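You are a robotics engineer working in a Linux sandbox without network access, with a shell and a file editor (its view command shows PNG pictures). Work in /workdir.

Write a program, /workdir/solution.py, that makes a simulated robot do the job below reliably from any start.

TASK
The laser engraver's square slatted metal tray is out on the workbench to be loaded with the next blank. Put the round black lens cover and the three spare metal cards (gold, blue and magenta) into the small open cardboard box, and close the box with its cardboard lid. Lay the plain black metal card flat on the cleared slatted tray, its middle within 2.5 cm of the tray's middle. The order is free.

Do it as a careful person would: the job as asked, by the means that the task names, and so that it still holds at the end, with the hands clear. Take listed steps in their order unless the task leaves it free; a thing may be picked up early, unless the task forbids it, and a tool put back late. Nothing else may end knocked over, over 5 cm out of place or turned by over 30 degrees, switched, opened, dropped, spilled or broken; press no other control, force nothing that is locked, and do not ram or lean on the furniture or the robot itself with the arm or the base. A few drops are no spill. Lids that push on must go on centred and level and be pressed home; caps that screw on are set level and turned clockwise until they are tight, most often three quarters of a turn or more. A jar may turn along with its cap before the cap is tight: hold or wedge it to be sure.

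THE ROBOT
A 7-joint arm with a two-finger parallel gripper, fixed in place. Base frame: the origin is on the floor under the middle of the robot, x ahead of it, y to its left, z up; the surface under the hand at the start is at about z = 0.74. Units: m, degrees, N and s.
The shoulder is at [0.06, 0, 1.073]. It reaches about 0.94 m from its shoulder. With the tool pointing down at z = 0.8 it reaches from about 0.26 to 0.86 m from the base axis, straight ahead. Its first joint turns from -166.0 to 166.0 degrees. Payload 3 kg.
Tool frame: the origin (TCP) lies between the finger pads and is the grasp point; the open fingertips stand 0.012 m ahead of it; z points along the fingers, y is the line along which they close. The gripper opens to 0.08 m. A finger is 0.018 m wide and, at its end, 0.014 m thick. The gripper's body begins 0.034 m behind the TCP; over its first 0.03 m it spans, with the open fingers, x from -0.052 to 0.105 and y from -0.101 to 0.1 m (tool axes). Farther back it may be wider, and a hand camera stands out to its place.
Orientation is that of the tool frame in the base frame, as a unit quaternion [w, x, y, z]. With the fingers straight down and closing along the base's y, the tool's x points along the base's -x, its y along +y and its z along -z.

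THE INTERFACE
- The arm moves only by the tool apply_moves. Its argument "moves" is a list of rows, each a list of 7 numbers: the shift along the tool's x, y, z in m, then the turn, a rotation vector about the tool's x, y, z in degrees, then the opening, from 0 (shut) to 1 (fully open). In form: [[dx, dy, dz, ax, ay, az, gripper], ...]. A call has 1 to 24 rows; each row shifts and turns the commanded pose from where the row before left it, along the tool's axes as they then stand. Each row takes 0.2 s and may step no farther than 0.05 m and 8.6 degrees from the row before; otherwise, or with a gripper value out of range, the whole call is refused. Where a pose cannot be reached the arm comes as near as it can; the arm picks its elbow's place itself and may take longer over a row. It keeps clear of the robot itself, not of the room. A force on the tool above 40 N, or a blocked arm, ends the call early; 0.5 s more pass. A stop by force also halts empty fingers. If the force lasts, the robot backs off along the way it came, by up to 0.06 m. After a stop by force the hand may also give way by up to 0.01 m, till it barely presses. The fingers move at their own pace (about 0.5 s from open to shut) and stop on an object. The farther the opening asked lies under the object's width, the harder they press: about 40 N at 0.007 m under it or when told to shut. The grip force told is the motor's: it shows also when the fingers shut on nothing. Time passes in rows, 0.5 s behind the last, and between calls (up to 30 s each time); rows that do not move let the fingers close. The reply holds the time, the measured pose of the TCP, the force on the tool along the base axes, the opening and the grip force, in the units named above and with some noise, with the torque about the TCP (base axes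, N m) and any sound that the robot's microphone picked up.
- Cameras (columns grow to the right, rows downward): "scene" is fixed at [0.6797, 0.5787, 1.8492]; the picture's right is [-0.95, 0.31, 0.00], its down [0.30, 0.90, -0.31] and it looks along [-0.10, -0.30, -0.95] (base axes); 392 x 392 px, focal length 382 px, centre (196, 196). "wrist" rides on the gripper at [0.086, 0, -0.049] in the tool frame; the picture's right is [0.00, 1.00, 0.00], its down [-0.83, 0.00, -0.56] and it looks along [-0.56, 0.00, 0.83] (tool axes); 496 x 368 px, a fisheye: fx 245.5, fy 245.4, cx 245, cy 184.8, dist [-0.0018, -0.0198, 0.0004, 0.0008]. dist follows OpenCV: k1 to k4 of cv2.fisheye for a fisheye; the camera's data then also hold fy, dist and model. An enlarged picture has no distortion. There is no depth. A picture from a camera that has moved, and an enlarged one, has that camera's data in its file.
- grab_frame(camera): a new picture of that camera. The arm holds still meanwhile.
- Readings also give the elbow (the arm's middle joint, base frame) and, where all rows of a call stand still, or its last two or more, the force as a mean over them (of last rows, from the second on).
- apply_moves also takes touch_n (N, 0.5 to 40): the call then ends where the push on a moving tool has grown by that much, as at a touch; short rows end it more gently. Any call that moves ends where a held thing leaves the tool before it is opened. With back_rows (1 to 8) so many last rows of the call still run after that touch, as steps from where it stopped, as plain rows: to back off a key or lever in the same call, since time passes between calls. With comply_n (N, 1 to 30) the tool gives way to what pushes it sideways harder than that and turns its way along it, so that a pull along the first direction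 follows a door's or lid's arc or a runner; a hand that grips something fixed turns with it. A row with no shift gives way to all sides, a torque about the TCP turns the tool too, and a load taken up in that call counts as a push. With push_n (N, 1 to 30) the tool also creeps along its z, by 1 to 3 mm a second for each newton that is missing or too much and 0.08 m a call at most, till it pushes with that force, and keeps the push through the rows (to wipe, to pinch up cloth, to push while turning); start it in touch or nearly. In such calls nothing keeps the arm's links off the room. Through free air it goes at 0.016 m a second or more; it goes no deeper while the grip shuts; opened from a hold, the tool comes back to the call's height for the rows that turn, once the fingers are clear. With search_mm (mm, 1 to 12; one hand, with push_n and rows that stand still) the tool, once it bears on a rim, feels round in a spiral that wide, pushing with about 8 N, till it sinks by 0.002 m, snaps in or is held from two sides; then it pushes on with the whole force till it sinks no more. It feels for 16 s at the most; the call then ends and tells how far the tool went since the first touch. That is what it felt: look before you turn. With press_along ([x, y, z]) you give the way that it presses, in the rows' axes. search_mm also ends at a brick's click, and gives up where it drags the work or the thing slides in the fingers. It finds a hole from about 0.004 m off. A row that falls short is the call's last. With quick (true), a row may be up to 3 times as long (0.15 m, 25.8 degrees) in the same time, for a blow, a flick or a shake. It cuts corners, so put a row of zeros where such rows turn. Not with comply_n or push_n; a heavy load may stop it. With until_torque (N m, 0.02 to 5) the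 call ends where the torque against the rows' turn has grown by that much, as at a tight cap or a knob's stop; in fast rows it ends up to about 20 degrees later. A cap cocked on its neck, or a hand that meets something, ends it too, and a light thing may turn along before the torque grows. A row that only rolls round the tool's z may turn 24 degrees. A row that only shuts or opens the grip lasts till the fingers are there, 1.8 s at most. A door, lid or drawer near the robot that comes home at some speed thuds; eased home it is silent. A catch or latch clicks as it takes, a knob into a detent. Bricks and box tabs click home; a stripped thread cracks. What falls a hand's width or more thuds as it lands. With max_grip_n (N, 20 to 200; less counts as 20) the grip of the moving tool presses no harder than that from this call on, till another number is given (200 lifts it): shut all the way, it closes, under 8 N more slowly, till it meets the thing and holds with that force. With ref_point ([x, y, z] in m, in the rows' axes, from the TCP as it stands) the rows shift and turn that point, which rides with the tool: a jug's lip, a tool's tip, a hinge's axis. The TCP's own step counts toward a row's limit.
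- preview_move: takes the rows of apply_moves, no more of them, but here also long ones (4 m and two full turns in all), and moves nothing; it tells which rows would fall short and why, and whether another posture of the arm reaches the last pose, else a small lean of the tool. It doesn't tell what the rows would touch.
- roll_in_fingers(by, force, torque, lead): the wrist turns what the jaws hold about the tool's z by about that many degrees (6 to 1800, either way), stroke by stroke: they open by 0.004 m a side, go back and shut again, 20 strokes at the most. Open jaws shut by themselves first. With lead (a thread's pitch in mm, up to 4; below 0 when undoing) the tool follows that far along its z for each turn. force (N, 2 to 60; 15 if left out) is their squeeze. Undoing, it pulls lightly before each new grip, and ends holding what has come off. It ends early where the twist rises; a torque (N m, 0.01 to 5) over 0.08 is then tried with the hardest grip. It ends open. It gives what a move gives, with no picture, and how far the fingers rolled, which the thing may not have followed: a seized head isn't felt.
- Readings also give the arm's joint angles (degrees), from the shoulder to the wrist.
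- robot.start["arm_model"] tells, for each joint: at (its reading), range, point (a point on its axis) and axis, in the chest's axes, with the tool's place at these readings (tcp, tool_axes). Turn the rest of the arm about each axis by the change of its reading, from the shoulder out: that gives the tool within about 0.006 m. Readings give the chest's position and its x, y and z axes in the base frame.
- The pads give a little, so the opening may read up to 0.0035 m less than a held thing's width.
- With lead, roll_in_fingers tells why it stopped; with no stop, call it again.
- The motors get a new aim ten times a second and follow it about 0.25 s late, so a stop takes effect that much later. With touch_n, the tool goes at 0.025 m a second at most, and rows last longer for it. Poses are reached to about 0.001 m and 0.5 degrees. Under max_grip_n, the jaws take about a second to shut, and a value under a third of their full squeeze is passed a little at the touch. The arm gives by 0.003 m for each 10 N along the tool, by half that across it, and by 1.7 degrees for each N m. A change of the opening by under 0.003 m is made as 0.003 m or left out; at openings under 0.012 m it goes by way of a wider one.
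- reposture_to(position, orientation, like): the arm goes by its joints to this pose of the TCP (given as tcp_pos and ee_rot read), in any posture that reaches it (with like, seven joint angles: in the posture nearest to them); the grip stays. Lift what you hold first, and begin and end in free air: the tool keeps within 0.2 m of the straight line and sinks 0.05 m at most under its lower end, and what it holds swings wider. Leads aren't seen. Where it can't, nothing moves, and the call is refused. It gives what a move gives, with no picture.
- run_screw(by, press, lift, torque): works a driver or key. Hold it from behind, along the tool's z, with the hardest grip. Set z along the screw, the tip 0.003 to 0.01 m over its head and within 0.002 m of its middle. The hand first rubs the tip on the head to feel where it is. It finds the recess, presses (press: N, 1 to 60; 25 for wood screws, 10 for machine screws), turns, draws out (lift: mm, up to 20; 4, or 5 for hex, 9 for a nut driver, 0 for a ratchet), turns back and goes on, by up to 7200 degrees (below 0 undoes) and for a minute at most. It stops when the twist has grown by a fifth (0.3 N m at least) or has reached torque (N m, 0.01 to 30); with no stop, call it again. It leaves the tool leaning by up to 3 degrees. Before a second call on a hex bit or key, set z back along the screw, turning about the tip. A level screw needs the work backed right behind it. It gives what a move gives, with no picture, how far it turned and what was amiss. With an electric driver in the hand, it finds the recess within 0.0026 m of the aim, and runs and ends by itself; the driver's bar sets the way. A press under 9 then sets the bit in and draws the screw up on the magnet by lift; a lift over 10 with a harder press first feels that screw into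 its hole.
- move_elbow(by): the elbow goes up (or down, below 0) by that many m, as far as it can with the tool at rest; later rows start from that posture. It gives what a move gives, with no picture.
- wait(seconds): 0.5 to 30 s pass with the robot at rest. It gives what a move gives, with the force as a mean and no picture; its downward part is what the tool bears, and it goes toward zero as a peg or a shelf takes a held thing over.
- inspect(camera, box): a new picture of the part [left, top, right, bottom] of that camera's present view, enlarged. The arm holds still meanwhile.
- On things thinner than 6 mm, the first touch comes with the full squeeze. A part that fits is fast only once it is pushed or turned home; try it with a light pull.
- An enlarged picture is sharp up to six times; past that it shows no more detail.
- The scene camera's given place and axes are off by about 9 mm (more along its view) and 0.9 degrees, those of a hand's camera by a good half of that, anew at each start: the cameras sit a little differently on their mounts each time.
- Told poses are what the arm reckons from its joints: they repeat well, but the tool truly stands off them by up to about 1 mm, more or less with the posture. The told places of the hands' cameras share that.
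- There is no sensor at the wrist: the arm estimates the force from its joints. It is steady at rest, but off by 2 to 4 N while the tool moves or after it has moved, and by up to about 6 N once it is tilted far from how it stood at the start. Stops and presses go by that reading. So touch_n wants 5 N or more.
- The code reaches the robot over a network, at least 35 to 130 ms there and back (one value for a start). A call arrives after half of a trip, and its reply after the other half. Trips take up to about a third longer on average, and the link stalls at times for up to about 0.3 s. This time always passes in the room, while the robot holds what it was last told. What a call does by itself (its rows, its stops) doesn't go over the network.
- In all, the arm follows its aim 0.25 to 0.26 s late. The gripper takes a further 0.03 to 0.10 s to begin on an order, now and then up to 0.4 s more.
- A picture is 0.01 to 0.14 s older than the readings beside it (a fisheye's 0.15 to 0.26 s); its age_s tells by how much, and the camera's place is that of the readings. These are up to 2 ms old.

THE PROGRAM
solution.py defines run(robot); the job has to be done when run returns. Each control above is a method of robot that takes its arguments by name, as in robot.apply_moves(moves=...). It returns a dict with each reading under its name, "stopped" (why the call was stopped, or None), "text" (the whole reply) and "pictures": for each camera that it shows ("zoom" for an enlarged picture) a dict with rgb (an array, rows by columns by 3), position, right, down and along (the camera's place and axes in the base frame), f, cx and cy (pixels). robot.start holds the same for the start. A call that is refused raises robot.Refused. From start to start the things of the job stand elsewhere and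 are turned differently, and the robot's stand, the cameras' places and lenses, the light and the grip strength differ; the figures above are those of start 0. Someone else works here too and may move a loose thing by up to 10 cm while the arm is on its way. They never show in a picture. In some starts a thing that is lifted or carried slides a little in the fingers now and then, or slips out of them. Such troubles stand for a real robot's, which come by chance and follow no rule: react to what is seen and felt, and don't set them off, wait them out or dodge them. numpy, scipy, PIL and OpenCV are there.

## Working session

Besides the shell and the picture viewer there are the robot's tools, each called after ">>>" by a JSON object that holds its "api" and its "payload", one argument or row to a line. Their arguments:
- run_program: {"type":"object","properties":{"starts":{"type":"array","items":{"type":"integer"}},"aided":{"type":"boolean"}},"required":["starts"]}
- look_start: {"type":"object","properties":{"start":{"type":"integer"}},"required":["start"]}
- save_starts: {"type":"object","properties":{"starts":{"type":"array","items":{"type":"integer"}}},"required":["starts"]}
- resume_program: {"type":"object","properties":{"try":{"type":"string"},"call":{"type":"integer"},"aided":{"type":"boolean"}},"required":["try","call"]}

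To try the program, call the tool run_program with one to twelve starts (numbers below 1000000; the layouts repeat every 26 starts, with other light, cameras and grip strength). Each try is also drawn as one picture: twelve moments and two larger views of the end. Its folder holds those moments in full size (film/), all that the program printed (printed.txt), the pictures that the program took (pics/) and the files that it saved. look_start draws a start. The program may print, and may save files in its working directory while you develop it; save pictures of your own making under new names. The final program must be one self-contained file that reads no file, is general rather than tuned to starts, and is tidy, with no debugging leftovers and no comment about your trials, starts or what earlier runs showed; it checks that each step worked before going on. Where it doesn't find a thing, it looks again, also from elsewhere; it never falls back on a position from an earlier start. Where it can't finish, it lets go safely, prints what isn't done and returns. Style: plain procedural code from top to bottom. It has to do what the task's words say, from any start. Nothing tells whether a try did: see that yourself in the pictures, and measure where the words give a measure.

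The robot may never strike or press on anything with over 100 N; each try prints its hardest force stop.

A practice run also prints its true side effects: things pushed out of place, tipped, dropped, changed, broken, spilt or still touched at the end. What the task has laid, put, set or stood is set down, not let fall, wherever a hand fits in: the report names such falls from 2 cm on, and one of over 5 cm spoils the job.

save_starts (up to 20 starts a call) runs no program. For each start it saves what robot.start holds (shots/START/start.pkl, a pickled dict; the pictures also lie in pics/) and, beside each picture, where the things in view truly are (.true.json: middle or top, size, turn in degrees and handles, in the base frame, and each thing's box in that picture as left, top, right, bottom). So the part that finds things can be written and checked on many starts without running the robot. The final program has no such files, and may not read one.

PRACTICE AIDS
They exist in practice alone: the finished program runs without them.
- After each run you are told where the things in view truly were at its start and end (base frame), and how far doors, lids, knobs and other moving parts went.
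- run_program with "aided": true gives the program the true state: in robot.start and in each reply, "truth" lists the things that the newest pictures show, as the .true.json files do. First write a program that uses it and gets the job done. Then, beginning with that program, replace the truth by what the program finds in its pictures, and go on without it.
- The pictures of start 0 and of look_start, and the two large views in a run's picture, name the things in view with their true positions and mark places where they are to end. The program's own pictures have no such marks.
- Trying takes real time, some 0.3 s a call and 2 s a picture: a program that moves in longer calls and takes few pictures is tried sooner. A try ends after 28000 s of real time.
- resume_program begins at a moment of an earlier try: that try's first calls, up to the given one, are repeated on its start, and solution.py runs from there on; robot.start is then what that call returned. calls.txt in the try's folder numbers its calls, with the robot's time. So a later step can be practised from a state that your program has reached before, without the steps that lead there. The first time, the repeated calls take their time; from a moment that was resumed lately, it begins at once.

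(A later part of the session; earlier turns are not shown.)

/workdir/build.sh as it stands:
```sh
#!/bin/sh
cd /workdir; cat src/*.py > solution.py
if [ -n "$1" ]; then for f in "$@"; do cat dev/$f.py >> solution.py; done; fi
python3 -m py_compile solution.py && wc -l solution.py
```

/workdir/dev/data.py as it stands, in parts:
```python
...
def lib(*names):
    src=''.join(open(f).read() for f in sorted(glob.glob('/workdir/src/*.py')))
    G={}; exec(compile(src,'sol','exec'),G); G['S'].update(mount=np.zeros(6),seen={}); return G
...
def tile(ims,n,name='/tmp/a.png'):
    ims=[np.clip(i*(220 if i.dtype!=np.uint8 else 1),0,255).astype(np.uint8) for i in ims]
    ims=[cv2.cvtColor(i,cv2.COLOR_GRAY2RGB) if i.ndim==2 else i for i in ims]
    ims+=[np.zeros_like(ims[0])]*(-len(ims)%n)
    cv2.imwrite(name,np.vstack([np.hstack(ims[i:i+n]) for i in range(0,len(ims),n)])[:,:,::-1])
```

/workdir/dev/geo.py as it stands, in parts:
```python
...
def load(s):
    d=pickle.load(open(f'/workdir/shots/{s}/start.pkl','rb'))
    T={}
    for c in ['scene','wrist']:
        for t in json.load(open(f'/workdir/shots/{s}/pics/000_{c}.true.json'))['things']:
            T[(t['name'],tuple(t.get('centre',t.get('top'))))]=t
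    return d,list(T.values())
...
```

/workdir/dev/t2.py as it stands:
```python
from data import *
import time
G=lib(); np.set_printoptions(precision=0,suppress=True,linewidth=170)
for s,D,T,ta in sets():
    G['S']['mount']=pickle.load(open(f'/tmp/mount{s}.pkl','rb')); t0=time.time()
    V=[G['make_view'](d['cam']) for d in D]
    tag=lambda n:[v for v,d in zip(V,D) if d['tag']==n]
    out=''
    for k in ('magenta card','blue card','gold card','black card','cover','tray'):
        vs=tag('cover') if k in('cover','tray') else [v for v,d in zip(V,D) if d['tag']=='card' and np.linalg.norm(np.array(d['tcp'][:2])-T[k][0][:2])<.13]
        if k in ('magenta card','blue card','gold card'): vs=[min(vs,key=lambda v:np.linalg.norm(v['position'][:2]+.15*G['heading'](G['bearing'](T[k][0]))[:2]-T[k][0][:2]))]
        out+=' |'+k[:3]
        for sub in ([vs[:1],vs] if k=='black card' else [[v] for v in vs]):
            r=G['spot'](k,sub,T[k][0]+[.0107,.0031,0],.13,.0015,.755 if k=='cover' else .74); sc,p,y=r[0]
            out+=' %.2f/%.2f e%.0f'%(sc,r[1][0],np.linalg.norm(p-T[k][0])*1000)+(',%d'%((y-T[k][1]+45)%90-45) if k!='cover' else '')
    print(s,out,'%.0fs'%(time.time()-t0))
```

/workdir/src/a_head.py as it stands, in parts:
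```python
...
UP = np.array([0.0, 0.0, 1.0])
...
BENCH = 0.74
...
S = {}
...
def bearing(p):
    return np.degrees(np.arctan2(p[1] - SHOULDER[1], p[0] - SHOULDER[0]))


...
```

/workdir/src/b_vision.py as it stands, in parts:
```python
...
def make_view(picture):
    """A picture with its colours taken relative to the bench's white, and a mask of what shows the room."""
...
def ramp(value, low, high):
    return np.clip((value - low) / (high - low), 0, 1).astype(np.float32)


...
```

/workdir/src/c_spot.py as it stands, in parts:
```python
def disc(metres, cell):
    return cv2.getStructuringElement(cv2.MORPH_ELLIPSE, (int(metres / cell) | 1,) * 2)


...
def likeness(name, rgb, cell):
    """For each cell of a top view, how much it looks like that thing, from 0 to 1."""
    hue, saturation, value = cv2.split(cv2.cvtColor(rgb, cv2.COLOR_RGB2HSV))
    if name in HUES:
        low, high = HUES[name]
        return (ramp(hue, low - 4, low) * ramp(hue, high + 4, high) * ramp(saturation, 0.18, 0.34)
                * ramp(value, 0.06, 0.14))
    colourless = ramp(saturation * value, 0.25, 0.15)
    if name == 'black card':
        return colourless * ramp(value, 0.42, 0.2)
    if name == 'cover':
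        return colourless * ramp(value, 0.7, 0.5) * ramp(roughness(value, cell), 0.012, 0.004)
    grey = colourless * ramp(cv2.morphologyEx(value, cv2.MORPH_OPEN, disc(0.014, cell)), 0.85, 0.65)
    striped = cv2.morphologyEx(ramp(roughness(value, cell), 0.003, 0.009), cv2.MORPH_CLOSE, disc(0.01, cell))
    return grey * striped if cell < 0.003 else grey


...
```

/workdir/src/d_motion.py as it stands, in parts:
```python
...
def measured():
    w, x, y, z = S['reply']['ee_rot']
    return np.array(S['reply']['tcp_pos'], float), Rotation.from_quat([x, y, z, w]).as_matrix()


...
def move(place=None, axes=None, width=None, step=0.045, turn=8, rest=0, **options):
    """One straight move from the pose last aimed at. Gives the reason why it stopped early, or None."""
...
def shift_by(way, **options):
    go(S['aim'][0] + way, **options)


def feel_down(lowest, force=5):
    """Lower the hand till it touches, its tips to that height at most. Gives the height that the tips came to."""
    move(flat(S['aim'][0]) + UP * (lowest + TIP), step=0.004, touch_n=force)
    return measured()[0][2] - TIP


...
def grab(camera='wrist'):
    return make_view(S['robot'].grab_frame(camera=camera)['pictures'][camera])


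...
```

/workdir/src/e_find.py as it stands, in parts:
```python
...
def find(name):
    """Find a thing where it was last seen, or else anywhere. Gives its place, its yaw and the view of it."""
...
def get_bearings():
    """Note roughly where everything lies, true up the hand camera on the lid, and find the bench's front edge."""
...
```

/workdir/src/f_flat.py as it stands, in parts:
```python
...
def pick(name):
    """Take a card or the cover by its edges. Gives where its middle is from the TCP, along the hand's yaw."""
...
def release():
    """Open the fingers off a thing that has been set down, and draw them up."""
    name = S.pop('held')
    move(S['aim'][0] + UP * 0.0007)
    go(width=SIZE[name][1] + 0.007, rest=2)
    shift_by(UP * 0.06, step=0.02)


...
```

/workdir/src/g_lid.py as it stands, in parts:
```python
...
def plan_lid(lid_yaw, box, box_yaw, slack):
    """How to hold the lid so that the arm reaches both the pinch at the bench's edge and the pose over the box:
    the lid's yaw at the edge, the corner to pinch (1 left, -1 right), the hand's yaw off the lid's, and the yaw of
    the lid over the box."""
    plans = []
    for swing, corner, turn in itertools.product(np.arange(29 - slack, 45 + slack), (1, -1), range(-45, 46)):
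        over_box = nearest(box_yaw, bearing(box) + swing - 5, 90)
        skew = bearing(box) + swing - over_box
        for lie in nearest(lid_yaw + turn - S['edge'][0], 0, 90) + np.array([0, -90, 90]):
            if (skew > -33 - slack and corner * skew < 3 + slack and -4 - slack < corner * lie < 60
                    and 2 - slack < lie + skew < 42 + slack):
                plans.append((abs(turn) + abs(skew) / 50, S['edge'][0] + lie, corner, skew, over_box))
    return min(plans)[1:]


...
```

```bash
cd /workdir && cat runs/020_start11/log.txt | cut -c1-190 | head -230
```

```text
  0.0  survey []
 25.1  spot lid [0.959 (590,234,0) 44] 0.22
 25.1  fit_standing [lid [V V V V V] (590,234,0) 44] -> [(584,235,0) 45.04 1]
 25.1  front_edge [[V V V] (5260,5510,5760,6010,6260,6510,6760,7010,7260,7510,7760,8010,8260,8510,8760,9010,9260,9510,9760,10010,10260,10510,10760,11010,11260,11510,11760,12010,12260,12510,1
 25.1  stow [magenta card]
 27.9   spot box [0.6938 (638,497,0) 42] 0.24
 27.9   fit_standing [box [V] (638,497,0) 42] -> [(642,503,0) 44.62 0.9306]
 27.9   ERR box (0,1) -0.4
 27.9   spot magenta card [2.138e-17 (647,545,0) 48] 0.00
 27.9   pick [magenta card]
 31.0    spot magenta card [0.9531 (327,335,0) 20] 0.00
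 31.0    ERR magenta card (-0,1) 0.0
 31.0    plan_grasp [magenta card (327,335,0) 20 V] -> [(0,0,0) (327,335,0) 20]
 37.7    feel_down [0.736] -> 0.7402
 39.6    grip 0.0531 13.8
 45.8   fit_standing [box [V] (642,503,0) 44.62] -> [(642,502,0) 44.69 0.8101]
 50.1   feel_down [0.738] -> 0.7442
 53.6  stow [magenta card]
 56.0   spot box [0.6756 (638,495,0) 44] 0.27
 56.0   fit_standing [box [V] (638,495,0) 44] -> [(645,502,0) 44.7 0.9444]
 56.0   ERR box (1,1) -0.3
 56.0   spot magenta card [0.9565 (640,499,0) 44] 0.00
 56.0  stow [blue card]
 57.8   spot box [0.676 (639,494,0) 44] 0.26
 57.8   fit_standing [box [V] (639,494,0) 44] -> [(645,502,0) 44.75 0.9722]
 57.8   ERR box (1,1) -0.3
 57.8   spot blue card [2.056e-17 (679,487,0) 56] 0.00
 57.8   pick [blue card]
 60.7    spot blue card [0.9385 (410,292,0) 18] 0.00
 60.7    ERR blue card (0,2) 0.0
 60.7    plan_grasp [blue card (410,292,0) 18 V] -> [(0,0,0) (410,292,0) 18]
 67.2     STOP stopped in row 15: the force on the tool passed its limit at 40 N (the readings are from after the stop); the commanded pose is now the measured one (410,292,753)
 67.2    feel_down [0.736] -> 0.7402
 69.0    grip 0.0534 11.4
 75.3   fit_standing [box [V] (645,502,0) 44.75] -> [(644,501,0) 44.65 0.7975]
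 79.6   feel_down [0.738] -> 0.745
 83.3  stow [blue card]
 87.2   spot box [0.6688 (637,496,0) 44] 0.26
 87.2   fit_standing [box [V] (637,496,0) 44] -> [(645,502,0) 44.78 0.9722]
 87.2   ERR box (1,1) -0.2
 87.2   spot blue card [0.9291 (639,497,0) 44] 0.00
 87.2  stow [gold card]
 88.9   spot box [0.6709 (639,494,0) 44] 0.27
 88.9   fit_standing [box [V] (639,494,0) 44] -> [(645,502,0) 44.76 0.9653]
 88.9   ERR box (1,1) -0.2
 88.9   spot gold card [0.04587 (639,551,0) 44] 0.02
 88.9   pick [gold card]
 92.9    spot gold card [0.9315 (76,663,0) 150] 0.00
 92.9    ERR gold card (0,1) -1.0
 92.9    plan_grasp [gold card (76,663,0) 150 V] -> [(0,0,0) (76,663,0) 150]
100.3    feel_down [0.736] -> 0.74
102.1    grip 0.0534 11.6
112.0   fit_standing [box [V] (645,502,0) 44.76] -> [(644,501,0) 44.83 0.8077]
116.1   feel_down [0.738] -> 0.7458
119.6  stow [gold card]
122.0   spot box [0.6737 (639,494,0) 44] 0.28
122.0   fit_standing [box [V] (639,494,0) 44] -> [(645,502,0) 44.75 0.9375]
122.0   ERR box (1,1) -0.3
122.0   spot gold card [0.8301 (640,497,0) 44] 0.00
122.0  stow [cover]
123.8   spot box [0.6734 (637,496,0) 44] 0.28
123.8   fit_standing [box [V] (637,496,0) 44] -> [(645,502,0) 44.77 0.9583]
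123.8   ERR box (1,1) -0.2
123.8   spot cover [0.003044 (618,460,0) 0] 0.00
123.8   pick [cover]
126.9    spot cover [0.7352 (269,483,0) 0] 0.04
126.9    ERR cover (0,2) -45.0
126.9    plan_grasp [cover (269,483,0) 0 V] -> [(0,0,0) (269,483,0) 66.58]
132.6    feel_down [0.736] -> 0.7553
134.4    grip 0.0661 11.5
138.5   STOP stopped in row 12: the held thing left the tool; the commanded pose is now the measured one (447,305,795)
138.5  stow RAISED Trouble('the arm stopped in row 12: the held thing left the tool; the commanded pose is now the measured one')
138.5  free_hand []
140.1  stow [cover]
142.1   spot box [0.6754 (637,496,0) 44] 0.28
142.1   fit_standing [box [V] (637,496,0) 44] -> [(645,502,0) 44.75 0.9653]
142.1   ERR box (1,1) -0.3
142.1   spot cover [0.000334 (618,460,0) 0] 0.00
142.1   pick [cover]
144.9    spot cover [0.801 (409,336,0) 0] 0.00
146.3    spot cover [0.7896 (409,336,0) 0] 0.01
146.3    ERR cover (-2,-1) -16.0
146.3    plan_grasp [cover (409,336,0) 0 V] -> [(0,0,0) (409,336,0) 43.93]
152.7    feel_down [0.736] -> 0.7407
154.1    grip 0.0658 8.6
158.5   STOP stopped in row 7: the held thing left the tool; the commanded pose is now the measured one (556,414,795)
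158.5  stow RAISED Trouble('the arm stopped in row 7: the held thing left the tool; the commanded pose is now the measured one')
158.5  free_hand []
160.1  stow [cover]
161.5   spot box [0.6732 (639,494,0) 44] 0.27
161.5   fit_standing [box [V] (639,494,0) 44] -> [(645,502,0) 44.73 0.9375]
161.5   ERR box (1,1) -0.3
161.5   spot cover [0.002329 (607,469,0) 0] 0.00
161.5   pick [cover]
163.6    spot cover [0.8251 (512,369,0) 0] 0.02
165.1    spot cover [0.7997 (512,370,0) 0] 0.04
165.1    ERR cover (-1,0) -13.0
165.1    plan_grasp [cover (512,370,0) 0 V] -> [(0,0,0) (512,370,0) 39.31]
171.3    feel_down [0.736] -> 0.7403
173.1    grip 0.0658 9.3
178.4   fit_standing [box [V] (645,502,0) 44.73] -> [(644,501,0) 44.86 0.8077]
182.2   feel_down [0.738] -> 0.7514
185.6  stow [cover]
188.1   spot box [0.6769 (637,496,0) 44] 0.28
188.1   fit_standing [box [V] (637,496,0) 44] -> [(645,502,0) 44.75 0.9514]
188.1   ERR box (-0,1) -0.3
188.1   spot cover [0.9051 (640,499,0) 0] 0.00
188.1  lay_black_card []
191.1   spot tray [0.8521 (268,476,0) 44] 0.17
191.1   ERR tray (-0,-5) -1.0
191.1   pick [black card]
193.7    spot black card [0.4133 (174,695,0) 130] 0.11
195.3    spot black card [0.4862 (180,720,0) 46] 0.09
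198.3    spot black card [0.9415 (181,720,0) 44] 0.20
198.3    ERR black card (1,1) -1.0
198.3    plan_grasp [black card (181,720,0) 44 V] -> [(0,0,0) (181,720,0) 44]
207.0    feel_down [0.736] -> 0.7402
208.6    grip 0.0534 11.2
216.7   feel_down [0.746] -> 0.7551
220.4  lay_black_card []
222.8   spot tray [0.8362 (268,478,0) 44] 0.26
222.8   ERR tray (-0,-3) -1.0
224.4   spot black card [0.6865 (268,477,0) 44] 0.07
226.1   spot black card [0.6905 (268,477,0) 44] 0.07
229.1   spot black card [0.487 (235,465,0) 136] 0.30
234.3   spot black card [0.4675 (234,462,0) 136] 0.34
234.3   confirm FAILED black card (268,475,0)
234.3   survey []
246.7   spot black card [0.7101 (268,477,0) 44] 0.06
248.3   spot black card [0.7011 (268,477,0) 44] 0.07
251.3   spot black card [0.4928 (236,465,0) 136] 0.28
256.5   spot black card [0.4672 (235,463,0) 136] 0.30
256.5   confirm FAILED black card (268,478,0)
260.9   spot black card [0.3831 (924,245,0) 126] 0.23
262.6   spot black card [0.3934 (925,244,0) 126] 0.23
265.6   spot black card [0.4396 (909,254,0) 142] 0.40
270.9   spot black card [0.4334 (927,356,0) 122] 0.43
270.9   confirm FAILED black card (900,242,0)
275.1   spot black card [0.3486 (472,802,0) 82] 0.25
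276.7   spot black card [0.3841 (472,803,0) 82] 0.29
279.8   spot black card [0.5751 (465,833,0) 134] 0.45
285.0   spot black card [0.5335 (477,826,0) 148] 0.37
285.0   confirm FAILED black card (468,818,0)
285.0  lay_black_card RAISED Missing('the black card is not to be seen')
285.0  free_hand []
286.3  lay_black_card []
288.9   spot tray [0.8404 (268,478,0) 44] 0.27
288.9   ERR tray (-0,-3) -1.0
290.5   spot black card [0.6932 (268,477,0) 44] 0.07
292.1   spot black card [0.6988 (268,477,0) 44] 0.07
295.2   spot black card [0.4906 (237,465,0) 136] 0.28
300.6   spot black card [0.4635 (234,462,0) 136] 0.33
300.6   confirm FAILED black card (268,475,0)
300.6   survey []
312.7   spot black card [0.7213 (268,477,0) 44] 0.06
314.4   spot black card [0.7063 (268,477,0) 44] 0.07
317.4   spot black card [0.4946 (236,465,0) 136] 0.28
322.7   spot black card [0.4666 (233,462,0) 136] 0.34
322.7   confirm FAILED black card (268,478,0)
327.1   spot black card [0.3664 (924,248,0) 126] 0.22
328.8   spot black card [0.3925 (924,248,0) 126] 0.23
331.8   spot black card [0.4472 (907,257,0) 140] 0.39
337.1   spot black card [0.4385 (928,356,0) 122] 0.43
337.1   confirm FAILED black card (900,246,0)
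337.1  lay_black_card RAISED Missing('the black card is not to be seen')
337.1  free_hand []
338.3  lay_black_card []
342.1   spot tray [0.8405 (268,478,0) 44] 0.27
342.1   ERR tray (-0,-3) -1.0
343.8   spot black card [0.6933 (268,477,0) 44] 0.07
345.4   spot black card [0.6966 (268,477,0) 44] 0.07
348.4   spot black card [0.4872 (237,465,0) 136] 0.28
353.7   spot black card [0.4677 (234,462,0) 136] 0.34
353.7   confirm FAILED black card (268,475,0)
353.7   survey []
365.9   spot black card [0.7146 (268,477,0) 44] 0.06
367.6   spot black card [0.705 (268,477,0) 44] 0.07
370.6   spot black card [0.4981 (236,465,0) 136] 0.28
375.8   spot black card [0.4727 (235,463,0) 134] 0.31
375.8   confirm FAILED black card (268,478,0)
380.3   spot black card [0.3715 (922,248,0) 126] 0.22
381.9   spot black card [0.3911 (924,246,0) 126] 0.23
385.0   spot black card [0.4496 (907,257,0) 142] 0.39
390.2   spot black card [0.4504 (928,356,0) 122] 0.43
390.2   confirm FAILED black card (900,246,0)
394.4   spot black card [0.3452 (471,799,0) 80] 0.26
396.1   spot black card [0.3953 (471,801,0) 78] 0.30
399.1   spot black card [0.5598 (465,832,0) 134] 0.47
404.4   spot black card [0.5267 (477,826,0) 148] 0.37
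404.4   confirm FAILED black card (464,826,0)
404.4  lay_black_card RAISED Missing('the black card is not to be seen')
404.4  free_hand []
405.7  lay_black_card []
408.3   spot tray [0.8408 (268,478,0) 44] 0.26
408.3   ERR tray (-0,-3) -1.0
409.9   spot black card [0.6826 (268,477,0) 44] 0.07
411.6   spot black card [0.6824 (268,477,0) 44] 0.08
414.7   spot black card [0.4888 (237,465,0) 136] 0.26
420.0   spot black card [0.4642 (234,463,0) 134] 0.31
420.0   confirm FAILED black card (268,475,0)
420.0   survey []
432.2   spot black card [0.7111 (268,477,0) 44] 0.06
433.9   spot black card [0.6981 (268,477,0) 44] 0.07
437.0   spot black card [0.4945 (236,465,0) 136] 0.27
442.3   spot black card [0.4686 (233,462,0) 136] 0.34
442.3   confirm FAILED black card (268,478,0)
446.8   spot black card [0.3631 (921,247,0) 126] 0.22
448.5   spot black card [0.379 (921,247,0) 126] 0.23
451.6   spot black card [0.439 (904,256,0) 142] 0.40
456.9   spot black card [0.4486 (925,355,0) 122] 0.44
456.9   confirm FAILED black card (900,242,0)
461.1   spot black card [0.3423 (471,801,0) 78] 0.26
462.8   spot black card [0.3847 (471,803,0) 76] 0.28
465.9   spot black card [0.5712 (465,831,0) 136] 0.45
471.3   spot black card [0.53 (476,822,0) 140] 0.36
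471.3   confirm FAILED black card (464,822,0)
471.3  lay_black_card RAISED Missing('the black card is not to be seen')
471.3  free_hand []
472.6  lay_black_card []
475.2   spot tray [0.8376 (268,478,0) 44] 0.26
475.2   ERR tray (-0,-3) -1.0
476.9   spot black card [0.6927 (268,477,0) 44] 0.06
478.6   spot black card [0.6946 (268,477,0) 44] 0.07
481.6   spot black card [0.4907 (235,465,0) 136] 0.28
486.9   spot black card [0.4679 (234,462,0) 136] 0.31
486.9   confirm FAILED black card (268,475,0)
486.9   survey []
500.5   spot black card [0.7175 (268,477,0) 44] 0.06
502.2   spot black card [0.7102 (268,477,0) 44] 0.06
505.2   spot black card [0.4942 (236,465,0) 136] 0.28
```

View /workdir/runs/020_start11/film.png

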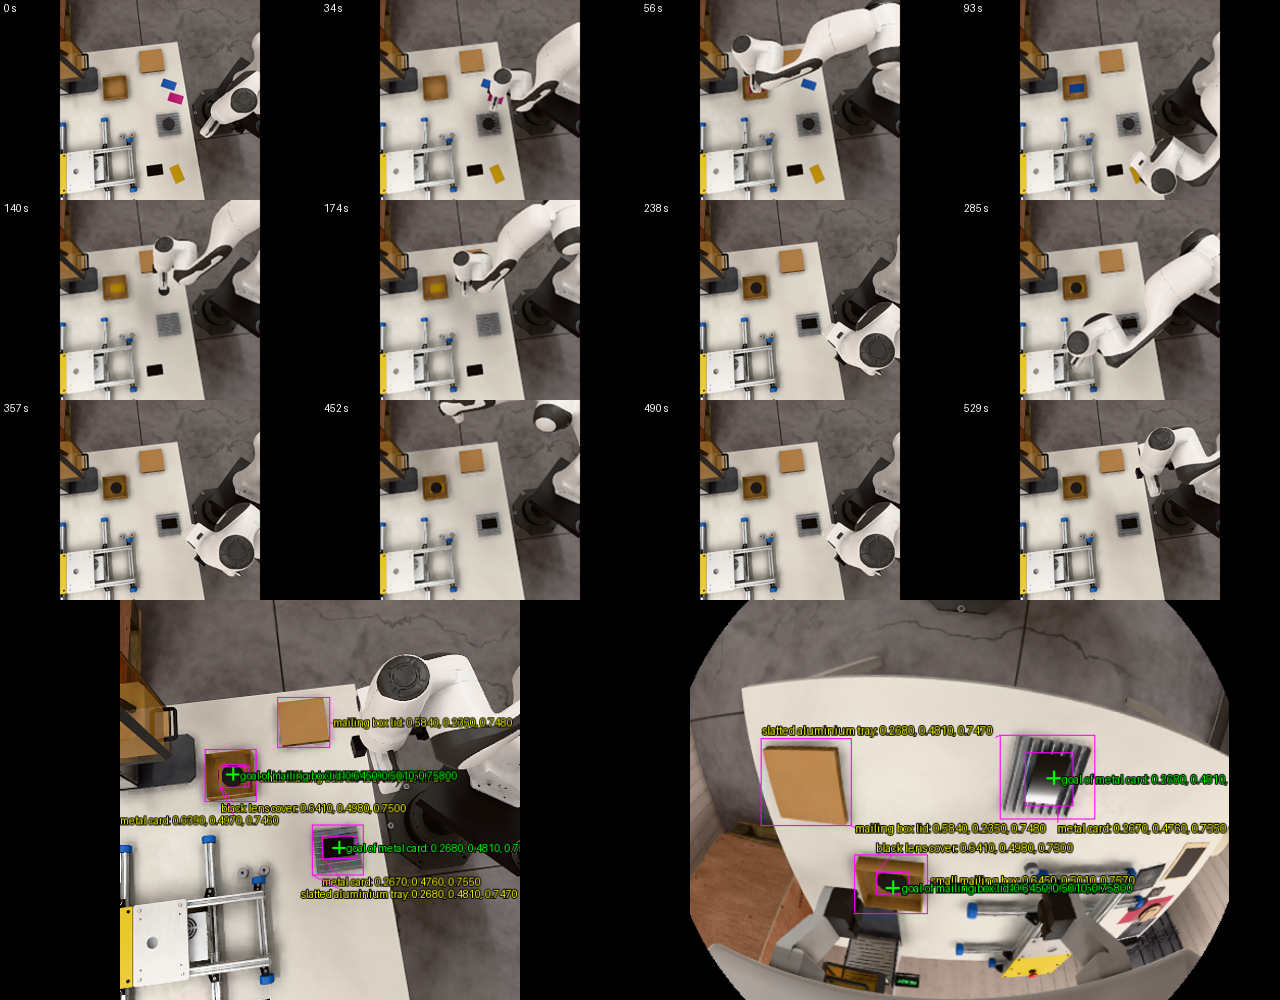

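```bash
cd /workdir && ls runs dev && ls runs/020_start11 | head && grep -n "cover" -r dev/*.py | cut -c1-170 | head -30
```

```text
dev:
col.py
data.py
debug.py
e1.py
e2.py
e3.py
e4.py
e5.py
e6.py
e7.py
geo.py
kin.py
lib0.py
lib1.py
mont.py
t1.py
t2.py
t3.py
t4.py
t5.py

runs:
003_start0
004_start11
005_start11
006_start11
007_start11
008_start14
009_start11
010_start11
010_start37
010_start63
011_start11
011_start37
012_start11
013_start11
014_start11
015_start11
016_start11
018_start109
019_start104
019_start105
019_start106
019_start111
019_start117
019_start119
019_start120
019_start122
019_start124
019_start125
019_start129
020_start11
calls.txt
film
film.png
log.txt
pics
printed.txt
shots.pkl
solution.py
dev/data.py:10:    cov=g('black lens cover')[0]; ta=cov['yaw']+90; ey=np.array([-np.sin(np.radians(ta)),np.cos(np.radians(ta)),0])
dev/data.py:11:    out={'cover':cov,'tray':cov,'box':g('small mailing box')[0],'lid':g('mailing box lid')[0]}
dev/debug.py:50:        key = {'box': 'small', 'lid': 'box lid', 'tray': 'aluminium tray', 'cover': 'cover'}.get(name, 'metal card')
dev/e2.py:4:    lid=truth('mailing box lid',robot.start)[0]; box=truth('small mailing box',robot.start)[0]; cov=truth('black lens cover',robot.start)[0]
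dev/e6.py:5:    cov=[t for t in T if t['name']=='black lens cover'][0]
dev/e6.py:22:    lid=truth('mailing box lid',robot.start)[0]; box=truth('small mailing box',robot.start)[0]; cov=truth('black lens cover',robot.start)[0]
dev/e7.py:18:    cov=g('black lens cover')[0]; ey=hv(cov['yaw']+180)
dev/e7.py:27:    look('cover',cov['centre']); look('cover',cov['centre'],.2,70)
dev/geo.py:21:        a=np.radians([t for t in T if t['name']=='black lens cover'][0]['yaw']+90)
dev/geo.py:31:        print(s,round(np.degrees(a)),'front %.2f right %.2f'%(fr,ri),'lid',*f('mailing box lid'),'box',*f('small mailing box'),'tray',*f('black lens cover')
dev/t2.py:9:    for k in ('magenta card','blue card','gold card','black card','cover','tray'):
dev/t2.py:10:        vs=tag('cover') if k in('cover','tray') else [v for v,d in zip(V,D) if d['tag']=='card' and np.linalg.norm(np.array(d['tcp'][:2])-T[k][0][:2])<.13]
dev/t2.py:14:            r=G['spot'](k,sub,T[k][0]+[.0107,.0031,0],.13,.0015,.755 if k=='cover' else .74); sc,p,y=r[0]
dev/t2.py:15:            out+=' %.2f/%.2f e%.0f'%(sc,r[1][0],np.linalg.norm(p-T[k][0])*1000)+(',%d'%((y-T[k][1]+45)%90-45) if k!='cover' else '')
dev/t3.py:11:    for k in ('magenta card','blue card','gold card','black card','cover','tray','lid','box'):
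dev/t3.py:14:            for sc,p,y in G['spot'](k,[v],c,.72,.004,.755 if k=='cover' else .74):
dev/t4.py:9:    ex=G['heading'](ta); fr=round(T['cover'][0]@ex-.13,2); P=T['lid'][0]-ex*(T['lid'][0]@ex-fr)
dev/t4.py:14:    for v in tag('cover'):
dev/t5.py:5:    T,ta=things(s); ex=G['heading'](ta); G['S']['edge']=(ta,T['cover'][0]@ex-.13); t0=time.time()
```

```bash
cd /workdir && cat dev/data.py && sed -n 95,125p runs/020_start11/calls.txt | cut -c1-220
```

```text
import pickle,glob,numpy as np,cv2,sys,json
sys.path.insert(0,'/workdir/dev')
import geo
def lib(*names):
    src=''.join(open(f).read() for f in sorted(glob.glob('/workdir/src/*.py')))
    G={}; exec(compile(src,'sol','exec'),G); G['S'].update(mount=np.zeros(6),seen={}); return G
def things(s):
    d,T=geo.load(s%26)
    g=lambda n:[t for t in T if t['name']==n]
    cov=g('black lens cover')[0]; ta=cov['yaw']+90; ey=np.array([-np.sin(np.radians(ta)),np.cos(np.radians(ta)),0])
    out={'cover':cov,'tray':cov,'box':g('small mailing box')[0],'lid':g('mailing box lid')[0]}
    c=d['pictures']['scene']
    for t in g('metal card'):
        u,v=geo.project(c,np.array(t['centre'])).astype(int); 
        if np.dot(t['centre'],ey)>np.dot(cov['centre'],ey): k='black card' if abs((t['yaw']-cov['yaw']+90)%180-90)<1.5 else 'gold card'
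        else: k=None
        if k is None:
            best=None
            for c in d['pictures'].values():
                u,v=geo.project(c,np.array(t['centre'])).astype(int)
                p=c['rgb'][max(v-5,0):v+6,max(u-5,0):u+6].reshape(-1,3).astype(float)
                if len(p):
                    q=p[np.argmax(np.ptp(p,axis=1))]
                    if best is None or np.ptp(q)>np.ptp(best): best=q
            k='blue card' if best[2]>best[0] else 'magenta card'
        out[k]=t
    return {k:(np.array(t['centre'])*[1,1,0],t['yaw']+90) for k,t in out.items()},ta
def sets():
    for f in sorted(glob.glob('/workdir/runs/01[89]_start*/data.pkl')):
        s=int(f.split('start')[1].split('/')[0]); yield s,pickle.load(open(f,'rb')),*things(s)
def tile(ims,n,name='/tmp/a.png'):
    ims=[np.clip(i*(220 if i.dtype!=np.uint8 else 1),0,255).astype(np.uint8) for i in ims]
    ims=[cv2.cvtColor(i,cv2.COLOR_GRAY2RGB) if i.ndim==2 else i for i in ims]
    ims+=[np.zeros_like(ims[0])]*(-len(ims)%n)
    cv2.imwrite(name,np.vstack([np.hstack(ims[i:i+n]) for i in range(0,len(ims),n)])[:,:,::-1])
95 146.4 s grab_frame
96 147.8 s apply_moves
97 148.8 s apply_moves
98 152.7 s apply_moves
99 154.1 s apply_moves
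100 155.4 s apply_moves
101 156.6 s apply_moves
102 158.5 s apply_moves
103 160.1 s apply_moves
104 161.5 s apply_moves
105 161.6 s grab_frame
106 163.6 s apply_moves
107 163.7 s grab_frame
108 165.1 s apply_moves
109 165.2 s grab_frame
110 166.5 s apply_moves
111 167.5 s apply_moves
112 171.3 s apply_moves
113 173.1 s apply_moves
114 174.3 s apply_moves
115 175.3 s apply_moves
116 178.4 s apply_moves
117 178.5 s grab_frame
118 179.6 s apply_moves
119 182.2 s apply_moves
120 183.1 s apply_moves
121 184.3 s apply_moves
122 185.6 s apply_moves
123 186.4 s apply_moves
124 188.1 s apply_moves
125 188.2 s grab_frame
```

```bash
cd /workdir && cat dev/e6.py | cut -c1-220; cat runs/013_start11/printed.txt | cut -c1-200 | head -50
```

```text
Z=np.array([0,0,1.])
def load_box(robot):
    T=robot.start['truth']
    box=[t for t in T if t['name']=='small mailing box'][0]
    cov=[t for t in T if t['name']=='black lens cover'][0]
    ta=cov['yaw']+90; ey=hv(ta+90)
    cards=sorted([t for t in T if t['name']=='metal card'],key=lambda t:np.dot(t['centre'],ey))
    bc=np.array(box['centre'])*[1,1,0]; rad=np.degrees(np.arctan2(bc[1],bc[0]-.06)); by=rad+wrap(box['yaw']-rad,90)
    for t in [cov,cards[0],cards[1],cards[3]]:
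        c=np.array(t['centre'])*[1,1,0]; r=np.degrees(np.arctan2(c[1],c[0]-.06))
        iscov=t is cov
        yaw=r if iscov else r+wrap(t['yaw']+90-r,180)
        z0=.755 if iscov else .74
        go(c+Z*(z0+.06),down(yaw),.08 if iscov else .07); go(c+Z*(z0+.018),step=.02); go(c+Z*(z0+.008),step=.003,touch_n=5)
        grip(.063 if iscov else .052); note('got')
        go(c+Z*.83,step=.02); go(bc+Z*.83,down(by),step=.03)
        go(bc+Z*.77,step=.02); go(bc+Z*.75,step=.003,touch_n=5); note('put')
        grip(.075 if iscov else .064); go(bc+Z*.85,step=.02)
def run(robot):
    init(robot); setup_arm(robot)
    load_box(robot)
    lid=truth('mailing box lid',robot.start)[0]; box=truth('small mailing box',robot.start)[0]; cov=truth('black lens cover',robot.start)[0]
    ta=cov['yaw']+90; ex,ey=hv(ta),hv(ta+90)
    front=np.dot(cov['centre'],ex)-0.13; right=np.dot(cov['centre'],ey)-0.53
    bc=np.array(box['centre']); rad=np.degrees(np.arctan2(bc[1],bc[0]-.06))
    al=(box['yaw']-rad+15)%90-15
    beta=np.clip(al,28,45)-al; baz=rad+al
    laz=ta+wrap(lid['yaw']-ta,90)
    off=-np.sign(beta)*.0635; IN=.006
    u,v=hv(laz),hv(laz+90)
    G=-0.0715*u+off*v
    l0=np.array(lid['centre'])*[1,1,0]
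    lc=l0+ex*(front-0.034-G@ex-l0@ex)
    p=l0+u*.088
    go(p+Z*.84,down(laz),.08); go(p+Z*.757,step=.02); go(lc+u*.0805+Z*.757,step=.008); pass; go(lc+u*.088+Z*.757)
    go(lc+u*.088+Z*.8)
    go(lc+Z*0.9)
    lid=show('mailing box lid')
    laz=laz+wrap(lid['yaw']-laz,90); u,v=hv(laz),hv(laz+90)
    g=np.array(lid['centre'])-(0.0715-IN)*u+off*v
    R=side(laz,0,beta); pre=g-R[:,2]*0.04
    az=np.degrees(np.arctan2(pre[1],pre[0]-.06))
    q,e=ik(pre+Z*.18,R,np.radians([az-25,30,0,130,110,80,-90]))
    S['r']=robot.reposture_to(position=(pre+Z*.18).tolist(),orientation=mat2q(R),like=np.degrees(q).tolist()); pass; S['aim']=(pre+Z*.18,R)
    go(pre+Z*.11,R,0.045,step=.03); go(pre,R,step=.01,touch_n=10); pass
    go(g,R,step=.01,still=1); pass
    grip(0.02); grip(0.0); note('pinched')
    go(g+Z*.12,R,step=.02); note('lifted')
    TH=27
    R2=side(baz,TH,beta)
    go(g+Z*.14,side(laz,TH,beta)); pass
    box=show('small mailing box'); bc=np.array(box['centre'])
    f=hv(baz); v=hv(baz+90); b0=bc*[1,1,0]
    uu=side(baz,TH)[:,2]; n=np.cross(uu,v)
    def hook(fw,up):
        return b0+Z*(.775+up)+f*(.0675+fw)-uu*(.1415-.0074-IN)-n*.0065+off*v
    go(hook(.005,.05),R2,step=.025,turn=4,still=2); note('over')
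    go(hook(.005,.003),R2,step=.006)
    go(hook(-.003,.0005),R2,step=.002,still=1); note('down')
    show('mailing box lid'); show('small mailing box')
    S['r']=robot.apply_moves(moves=[[0]*6+[float(w/.08)] for w in np.arange(.0165,.067,.0033)]); S['g']=.066/.08
    show('mailing box lid')
    go(S['aim'][0]-f*.035,step=.002); note('out')
    show('mailing box lid'); show('small mailing box')
    go(S['aim'][0]-f*.02+Z*.06)
    go(b0-f*.06+Z*.88,down(baz),.06)
    robot.grab_frame(camera='wrist')
got t 7.0 p [0.2687, 0.4811, 0.7675] F [-0.5, 2.0, 0.1] w 0.0658 gf 17.1  
put t 14.8 p [0.6423, 0.5021, 0.7568] F [1.1, 0.5, 1.3] w 0.0658 gf 16.3 STOP stopped in row 7: the force on the tool changed by as much a
got t 24.5 p [0.4104, 0.2899, 0.7525] F [0.2, 1.0, -0.4] w 0.0534 gf 8.5  
put t 31.8 p [0.6426, 0.5026, 0.7648] F [0.5, 1.1, -0.4] w 0.0505 gf 0.0 STOP stopped in row 5: the force on the tool changed by as much a
got t 41.4 p [0.3274, 0.3339, 0.7526] F [1.4, -0.1, 1.2] w 0.0536 gf 6.4 STOP stopped in row 1: the force on the tool passed its limit at 
put t 48.5 p [0.6424, 0.5022, 0.7649] F [1.4, -0.2, 0.7] w 0.0536 gf 5.9 STOP stopped in row 4: the force on the tool changed by as much a
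got t 59.8 p [0.0772, 0.6622, 0.7525] F [-0.2, -0.2, -0.1] w 0.0536 gf 5.7  
put t 68.5 p [0.643, 0.5025, 0.7654] F [0.7, 0.2, 0.5] w 0.0536 gf 5.7 STOP stopped in row 4: the force on the tool changed by as much a
   T lid [([0.486, 0.135, 0.748], 45.0, 0)]
pinched t 97.1 p [0.4844, 0.0434, 0.7481] F [-3.0, -1.0, -1.6] w 0.0151 gf 30.5  
lifted t 98.9 p [0.4841, 0.044, 0.8684] F [-2.2, -1.0, -5.6] w 0.0151 gf 29.6  
   T box [([0.642, 0.502, 0.757], -46.0, 0)]
over t 104.9 p [0.6542, 0.4258, 0.8787] F [-1.1, -2.7, -2.4] w 0.0151 gf 29.7  
down t 108.9 p [0.6498, 0.4191, 0.8294] F [-1.2, 0.5, -1.9] w 0.0151 gf 30.3  
   T lid [([0.646, 0.506, 0.799], 45.0, 27)]
   T box [([0.64, 0.499, 0.757], -45.0, 0)]
   T lid [([0.646, 0.506, 0.786], 44.0, 15)]
out t 117.9 p [0.6239, 0.3941, 0.829] F [-0.9, -0.1, -2.4] w 0.0661 gf 0.1  
   T lid [([0.646, 0.505, 0.777], 44.0, 5)]
   T box [([0.64, 0.499, 0.757], -45.0, 0)]
```

```bash
cd /workdir && cat > dev/v1.py <<'E'
import sys,pickle; sys.path.insert(0,'dev')
from data import *
G=lib(); SH=pickle.load(open(sys.argv[1]+'/shots.pkl','rb'))
ts=[float(a) for a in sys.argv[2:]]
ims=[]
for t in ts:
    s=min([s for s in SH if s['cam']['rgb'].shape[1]==496],key=lambda s:abs(s['clock']-t)); ims.append(s['cam']['rgb'])
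tile(ims,min(3,len(ims)))
E
python3 dev/v1.py runs/020_start11 45.8 178.4 188.1 222.8 224.4 229.1
```

```text
(no output)
```

View /tmp/a.png

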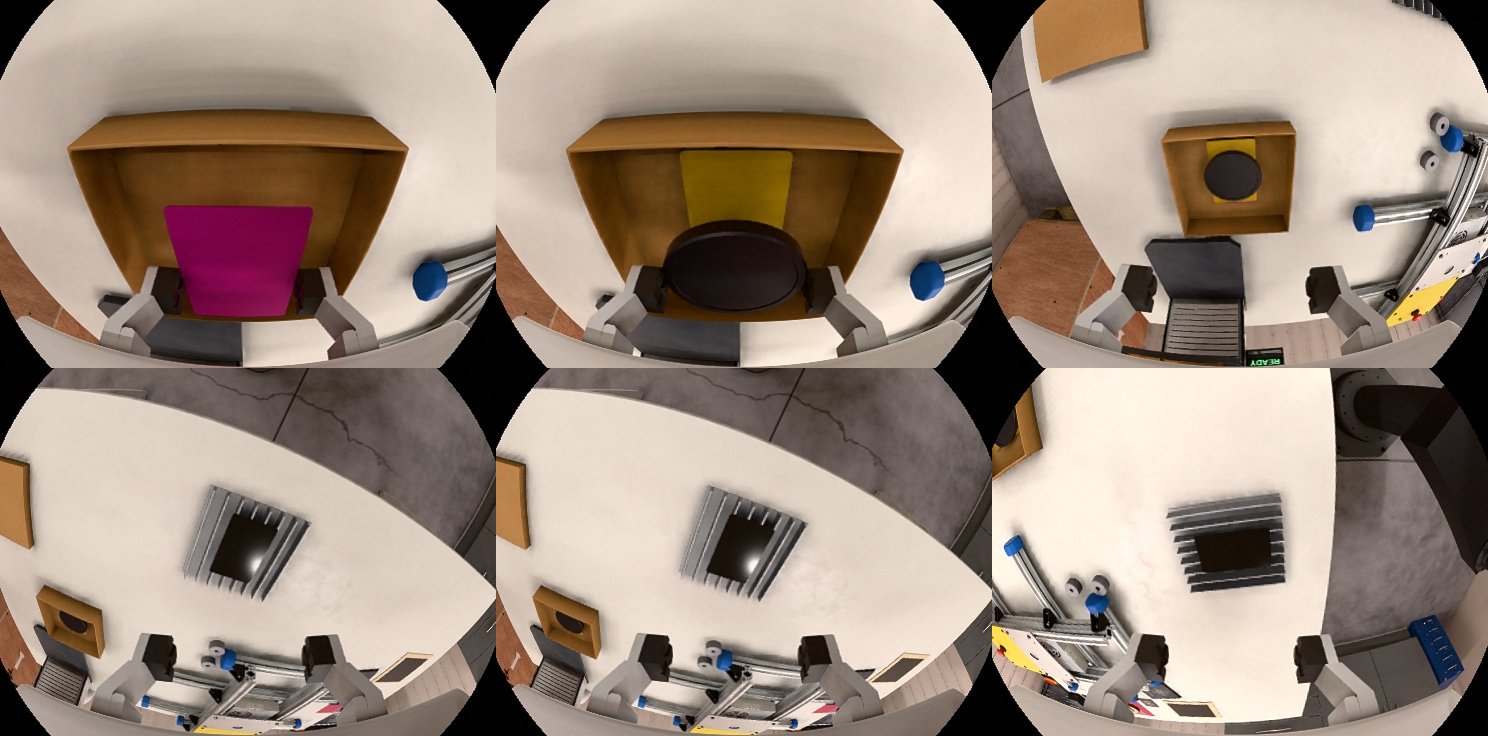

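```bash
cd /workdir && python3 - <<'E'
import re
def sub(f,a,b):
    s=open(f).read(); assert s.count(a)==1,(f,a,s.count(a)); open(f,'w').write(s.replace(a,b))
sub('src/c_spot.py',"        return colourless * ramp(value, 0.42, 0.2)","        return colourless * ramp(cv2.morphologyEx(value, cv2.MORPH_CLOSE, disc(0.02, cell)), 0.42, 0.2)")
sub('src/g_lid.py',"if (skew > -33 - slack and","if (-33 - slack < skew < 43 + slack and")
sub('src/g_lid.py',"abs(turn) + abs(skew) / 50,","abs(turn) + abs(skew) / 50 + abs(lie + skew - 22) / 30,")
E
cat > dev/t6.py <<'E'
import sys; sys.path.insert(0,'dev')
from data import *
G=lib(); SH=pickle.load(open('runs/020_start11/shots.pkl','rb'))
V=[]
for t in (224.4,229.1,234.3):
    s=min(SH,key=lambda s:abs(s['clock']-t)); G['S']['mount']=s['mount']; V.append(G['make_view'](s['cam']))
    for vs in (V[-1:],V):
        r=G['spot']('black card',vs,np.array([.268,.477,0]),.13,.0015,.755); print(len(vs),r[0],r[1][0])
E
python3 dev/t6.py; python3 dev/t2.py 2>&1 | grep -i black | cut -c1-200
cat > dev/x1.py <<'E'

def _run(robot):
    S.clear()
    S.update(robot=robot, reply=robot.start, width=0.08, mount=np.zeros(6), seen={}, stowed=set(), pulled=np.zeros(3))
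    S['aim'] = measured()
    scene = make_view(robot.start['pictures']['scene'])
    S['ahead'] = bearing(scene['position'] + scene['axes'][:, 2] * (BENCH - scene['position'][2]) / scene['axes'][2, 2])
    get_bearings()
    pick('magenta card')
    shift_by(UP * .01); grab()
    for w in (.050, .049, .047, .04, 0):
        move(width=w, rest=4); print(w, S['reply']['width'], S['reply']['finger_force'], S['reply']['text'][-100:] if w == 0 else ''); grab()
    robot.wait(seconds=3)
    feel_down(BENCH - .004); release(); find('magenta card')
E
./build.sh debug x1
```

```text
1 (0.7924485206604004, array([0.2665, 0.4755, 0.    ]), 44.0) 0.0019403502810746431
1 (0.7924485206604004, array([0.2665, 0.4755, 0.    ]), 44.0) 0.0019403502810746431
1 (0.6395045518875122, array([0.2575, 0.486 , 0.    ]), 46.0) 0.06703241914510727
2 (0.6388983726501465, array([0.2575, 0.486 , 0.    ]), 46.0) 0.05849207565188408
1 (0.37512534856796265, array([0.2455, 0.4455, 0.    ]), 130.0) 0.11713452637195587
3 (0.6365713477134705, array([0.2575, 0.486 , 0.    ]), 46.0) 0.05849207565188408
982 solution.py
```

>>> {"api": "run_program", "payload": {
  "starts": [37],
  "aided": true
}}

```text
start 37: the program ran to its end; ended at 95 s after 72 calls; force stops 2, the hardest at 40 N; side effects: none; picture: runs/021_start37/film.png
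truly, at the start (base frame, m): black lens cover middle [0.269, 0.481, 0.759], turned -45.0 degrees; small mailing box middle [0.642, 0.502, 0.757], turned -45.0 degrees; metal card middle [0.076, 0.662, 0.74], turned -119.0 degrees; metal card middle [0.327, 0.334, 0.74], turned -70.0 degrees; metal card middle [0.41, 0.29, 0.74], turned -72.0 degrees; mailing box lid middle [0.584, 0.235, 0.748], turned 45.0 degrees; metal card middle [0.18, 0.719, 0.74], turned -45.0 degrees; slatted laser bed top [0.269, 0.481, 0.755], turned -44.0 degrees; slatted aluminium tray middle [0.269, 0.481, 0.747], turned -45.0 degrees
truly, at the end (base frame, m): black lens cover middle [0.269, 0.481, 0.759], turned -45.0 degrees; small mailing box middle [0.642, 0.502, 0.757], turned -45.0 degrees; metal card middle [0.076, 0.662, 0.74], turned -119.0 degrees; metal card middle [0.345, 0.368, 0.74], turned -70.0 degrees; metal card middle [0.41, 0.29, 0.74], turned -72.0 degrees; mailing box lid middle [0.584, 0.235, 0.748], turned 45.0 degrees; metal card middle [0.18, 0.719, 0.74], turned -45.0 degrees; slatted laser bed top [0.269, 0.481, 0.755], turned -44.0 degrees; slatted aluminium tray middle [0.269, 0.481, 0.747], turned -45.0 degrees; grey spacer middle [0.391, 0.651, 0.748], turned -45.0 degrees; grey spacer middle [0.433, 0.693, 0.748], turned -45.0 degrees
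truly, parts that move: amber laser shield slides from 0 (shut) to 165 (open) mm: 165 at the start, 165 to 165 on the way, 165 at the end
0.05 0.0532 15.7 
0.049 0.053 23.9 
0.047 0.0529 31.5 
0.04 0.0527 40.7 
0 0.0527 40.8 chest axes: [[1.0, 0.0, 0.0], [0.0, 1.0, 0.0], [0.0, 0.0, 1.0]]
stops so far: 1, the hardest at 40 N
```

```bash
cd /workdir && cut -c1-200 runs/021_start37/log.txt; python3 - <<'E'
import sys,pickle; sys.path.insert(0,'dev')
from data import *
SH=pickle.load(open('runs/021_start37/shots.pkl','rb'))
print([round(s['clock']) for s in SH])
tile([s['cam']['rgb'] for s in SH[-9:]],3)
E
```

```text
  0.0  survey []
 24.8  spot lid [0.9109 (582,238,0) 44] 0.22
 24.8  fit_standing [lid [V V V V V] (582,238,0) 44] -> [(584,234,0) 44.93 0.9986]
 24.8  front_edge [[V V V] (13064,13314,13564,13814,14064,14314,14564,14814,15064,15314,15564,15814,16064,16314,16564,16814,17064,17314,17564,17814,18064,18314,18564,18814,19064,19314,19564,19814,2006
 24.8  pick [magenta card]
 27.5   spot magenta card [0.9515 (327,332,0) 20] 0.00
 27.5   ERR magenta card (-0,-2) 0.0
 27.5   plan_grasp [magenta card (327,332,0) 20 V] -> [(0,0,0) (327,332,0) 20]
 34.2   feel_down [0.736] -> 0.7405
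 35.7   grip 0.051 0.0
 39.8   spot magenta card [0.9439 (367,374,0) 20] 0.00
 41.7   spot magenta card [0.9511 (367,374,0) 20] 0.00
 41.7   ERR magenta card (1,-1) -1.0
 41.7   plan_grasp [magenta card (367,374,0) 20 V] -> [(0,0,0) (367,374,0) 20]
 48.2   feel_down [0.736] -> 0.7398
 50.1   STOP stopped in row 1: the force on the tool passed its limit at 40 N (the readings are from after the stop); the commanded pose is now the measured one (368,375,753)
 50.1   grip 0.0665 0.0
 54.5   spot magenta card [0.956 (367,374,0) 20] 0.00
 54.5   ERR magenta card (1,-2) -1.0
 54.5   plan_grasp [magenta card (367,374,0) 20 V] -> [(-28,-11,0) (339,364,0) 20]
 54.5   drag [(367,374,0) 0.741 (-28,-11,0)]
 59.4    feel_down [0.737] -> 0.7406
 66.0   spot magenta card [0.9511 (345,367,0) 20] 0.00
 66.0   ERR magenta card (-0,-2) 0.0
 66.0   plan_grasp [magenta card (345,367,0) 20 V] -> [(0,0,0) (345,367,0) 20]
 72.7   feel_down [0.736] -> 0.7398
 74.2   grip 0.0534 11.6
 88.3   STOP stopped in row 4: the force on the tool passed its limit at 40 N (the readings are from after the stop); the commanded pose is now the measured one (345,368,752)
 88.3  feel_down [0.736] -> 0.7399
 94.5  spot magenta card [0.9605 (345,367,0) 20] 0.00
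 94.5  ERR magenta card (-0,-1) 0.0
 94.5  mount (-6,-2,2,-3,5,-2)
[3, 3, 6, 8, 8, 15, 17, 19, 22, 25, 28, 40, 42, 54, 66, 75, 77, 78, 80, 82, 83, 94]
```

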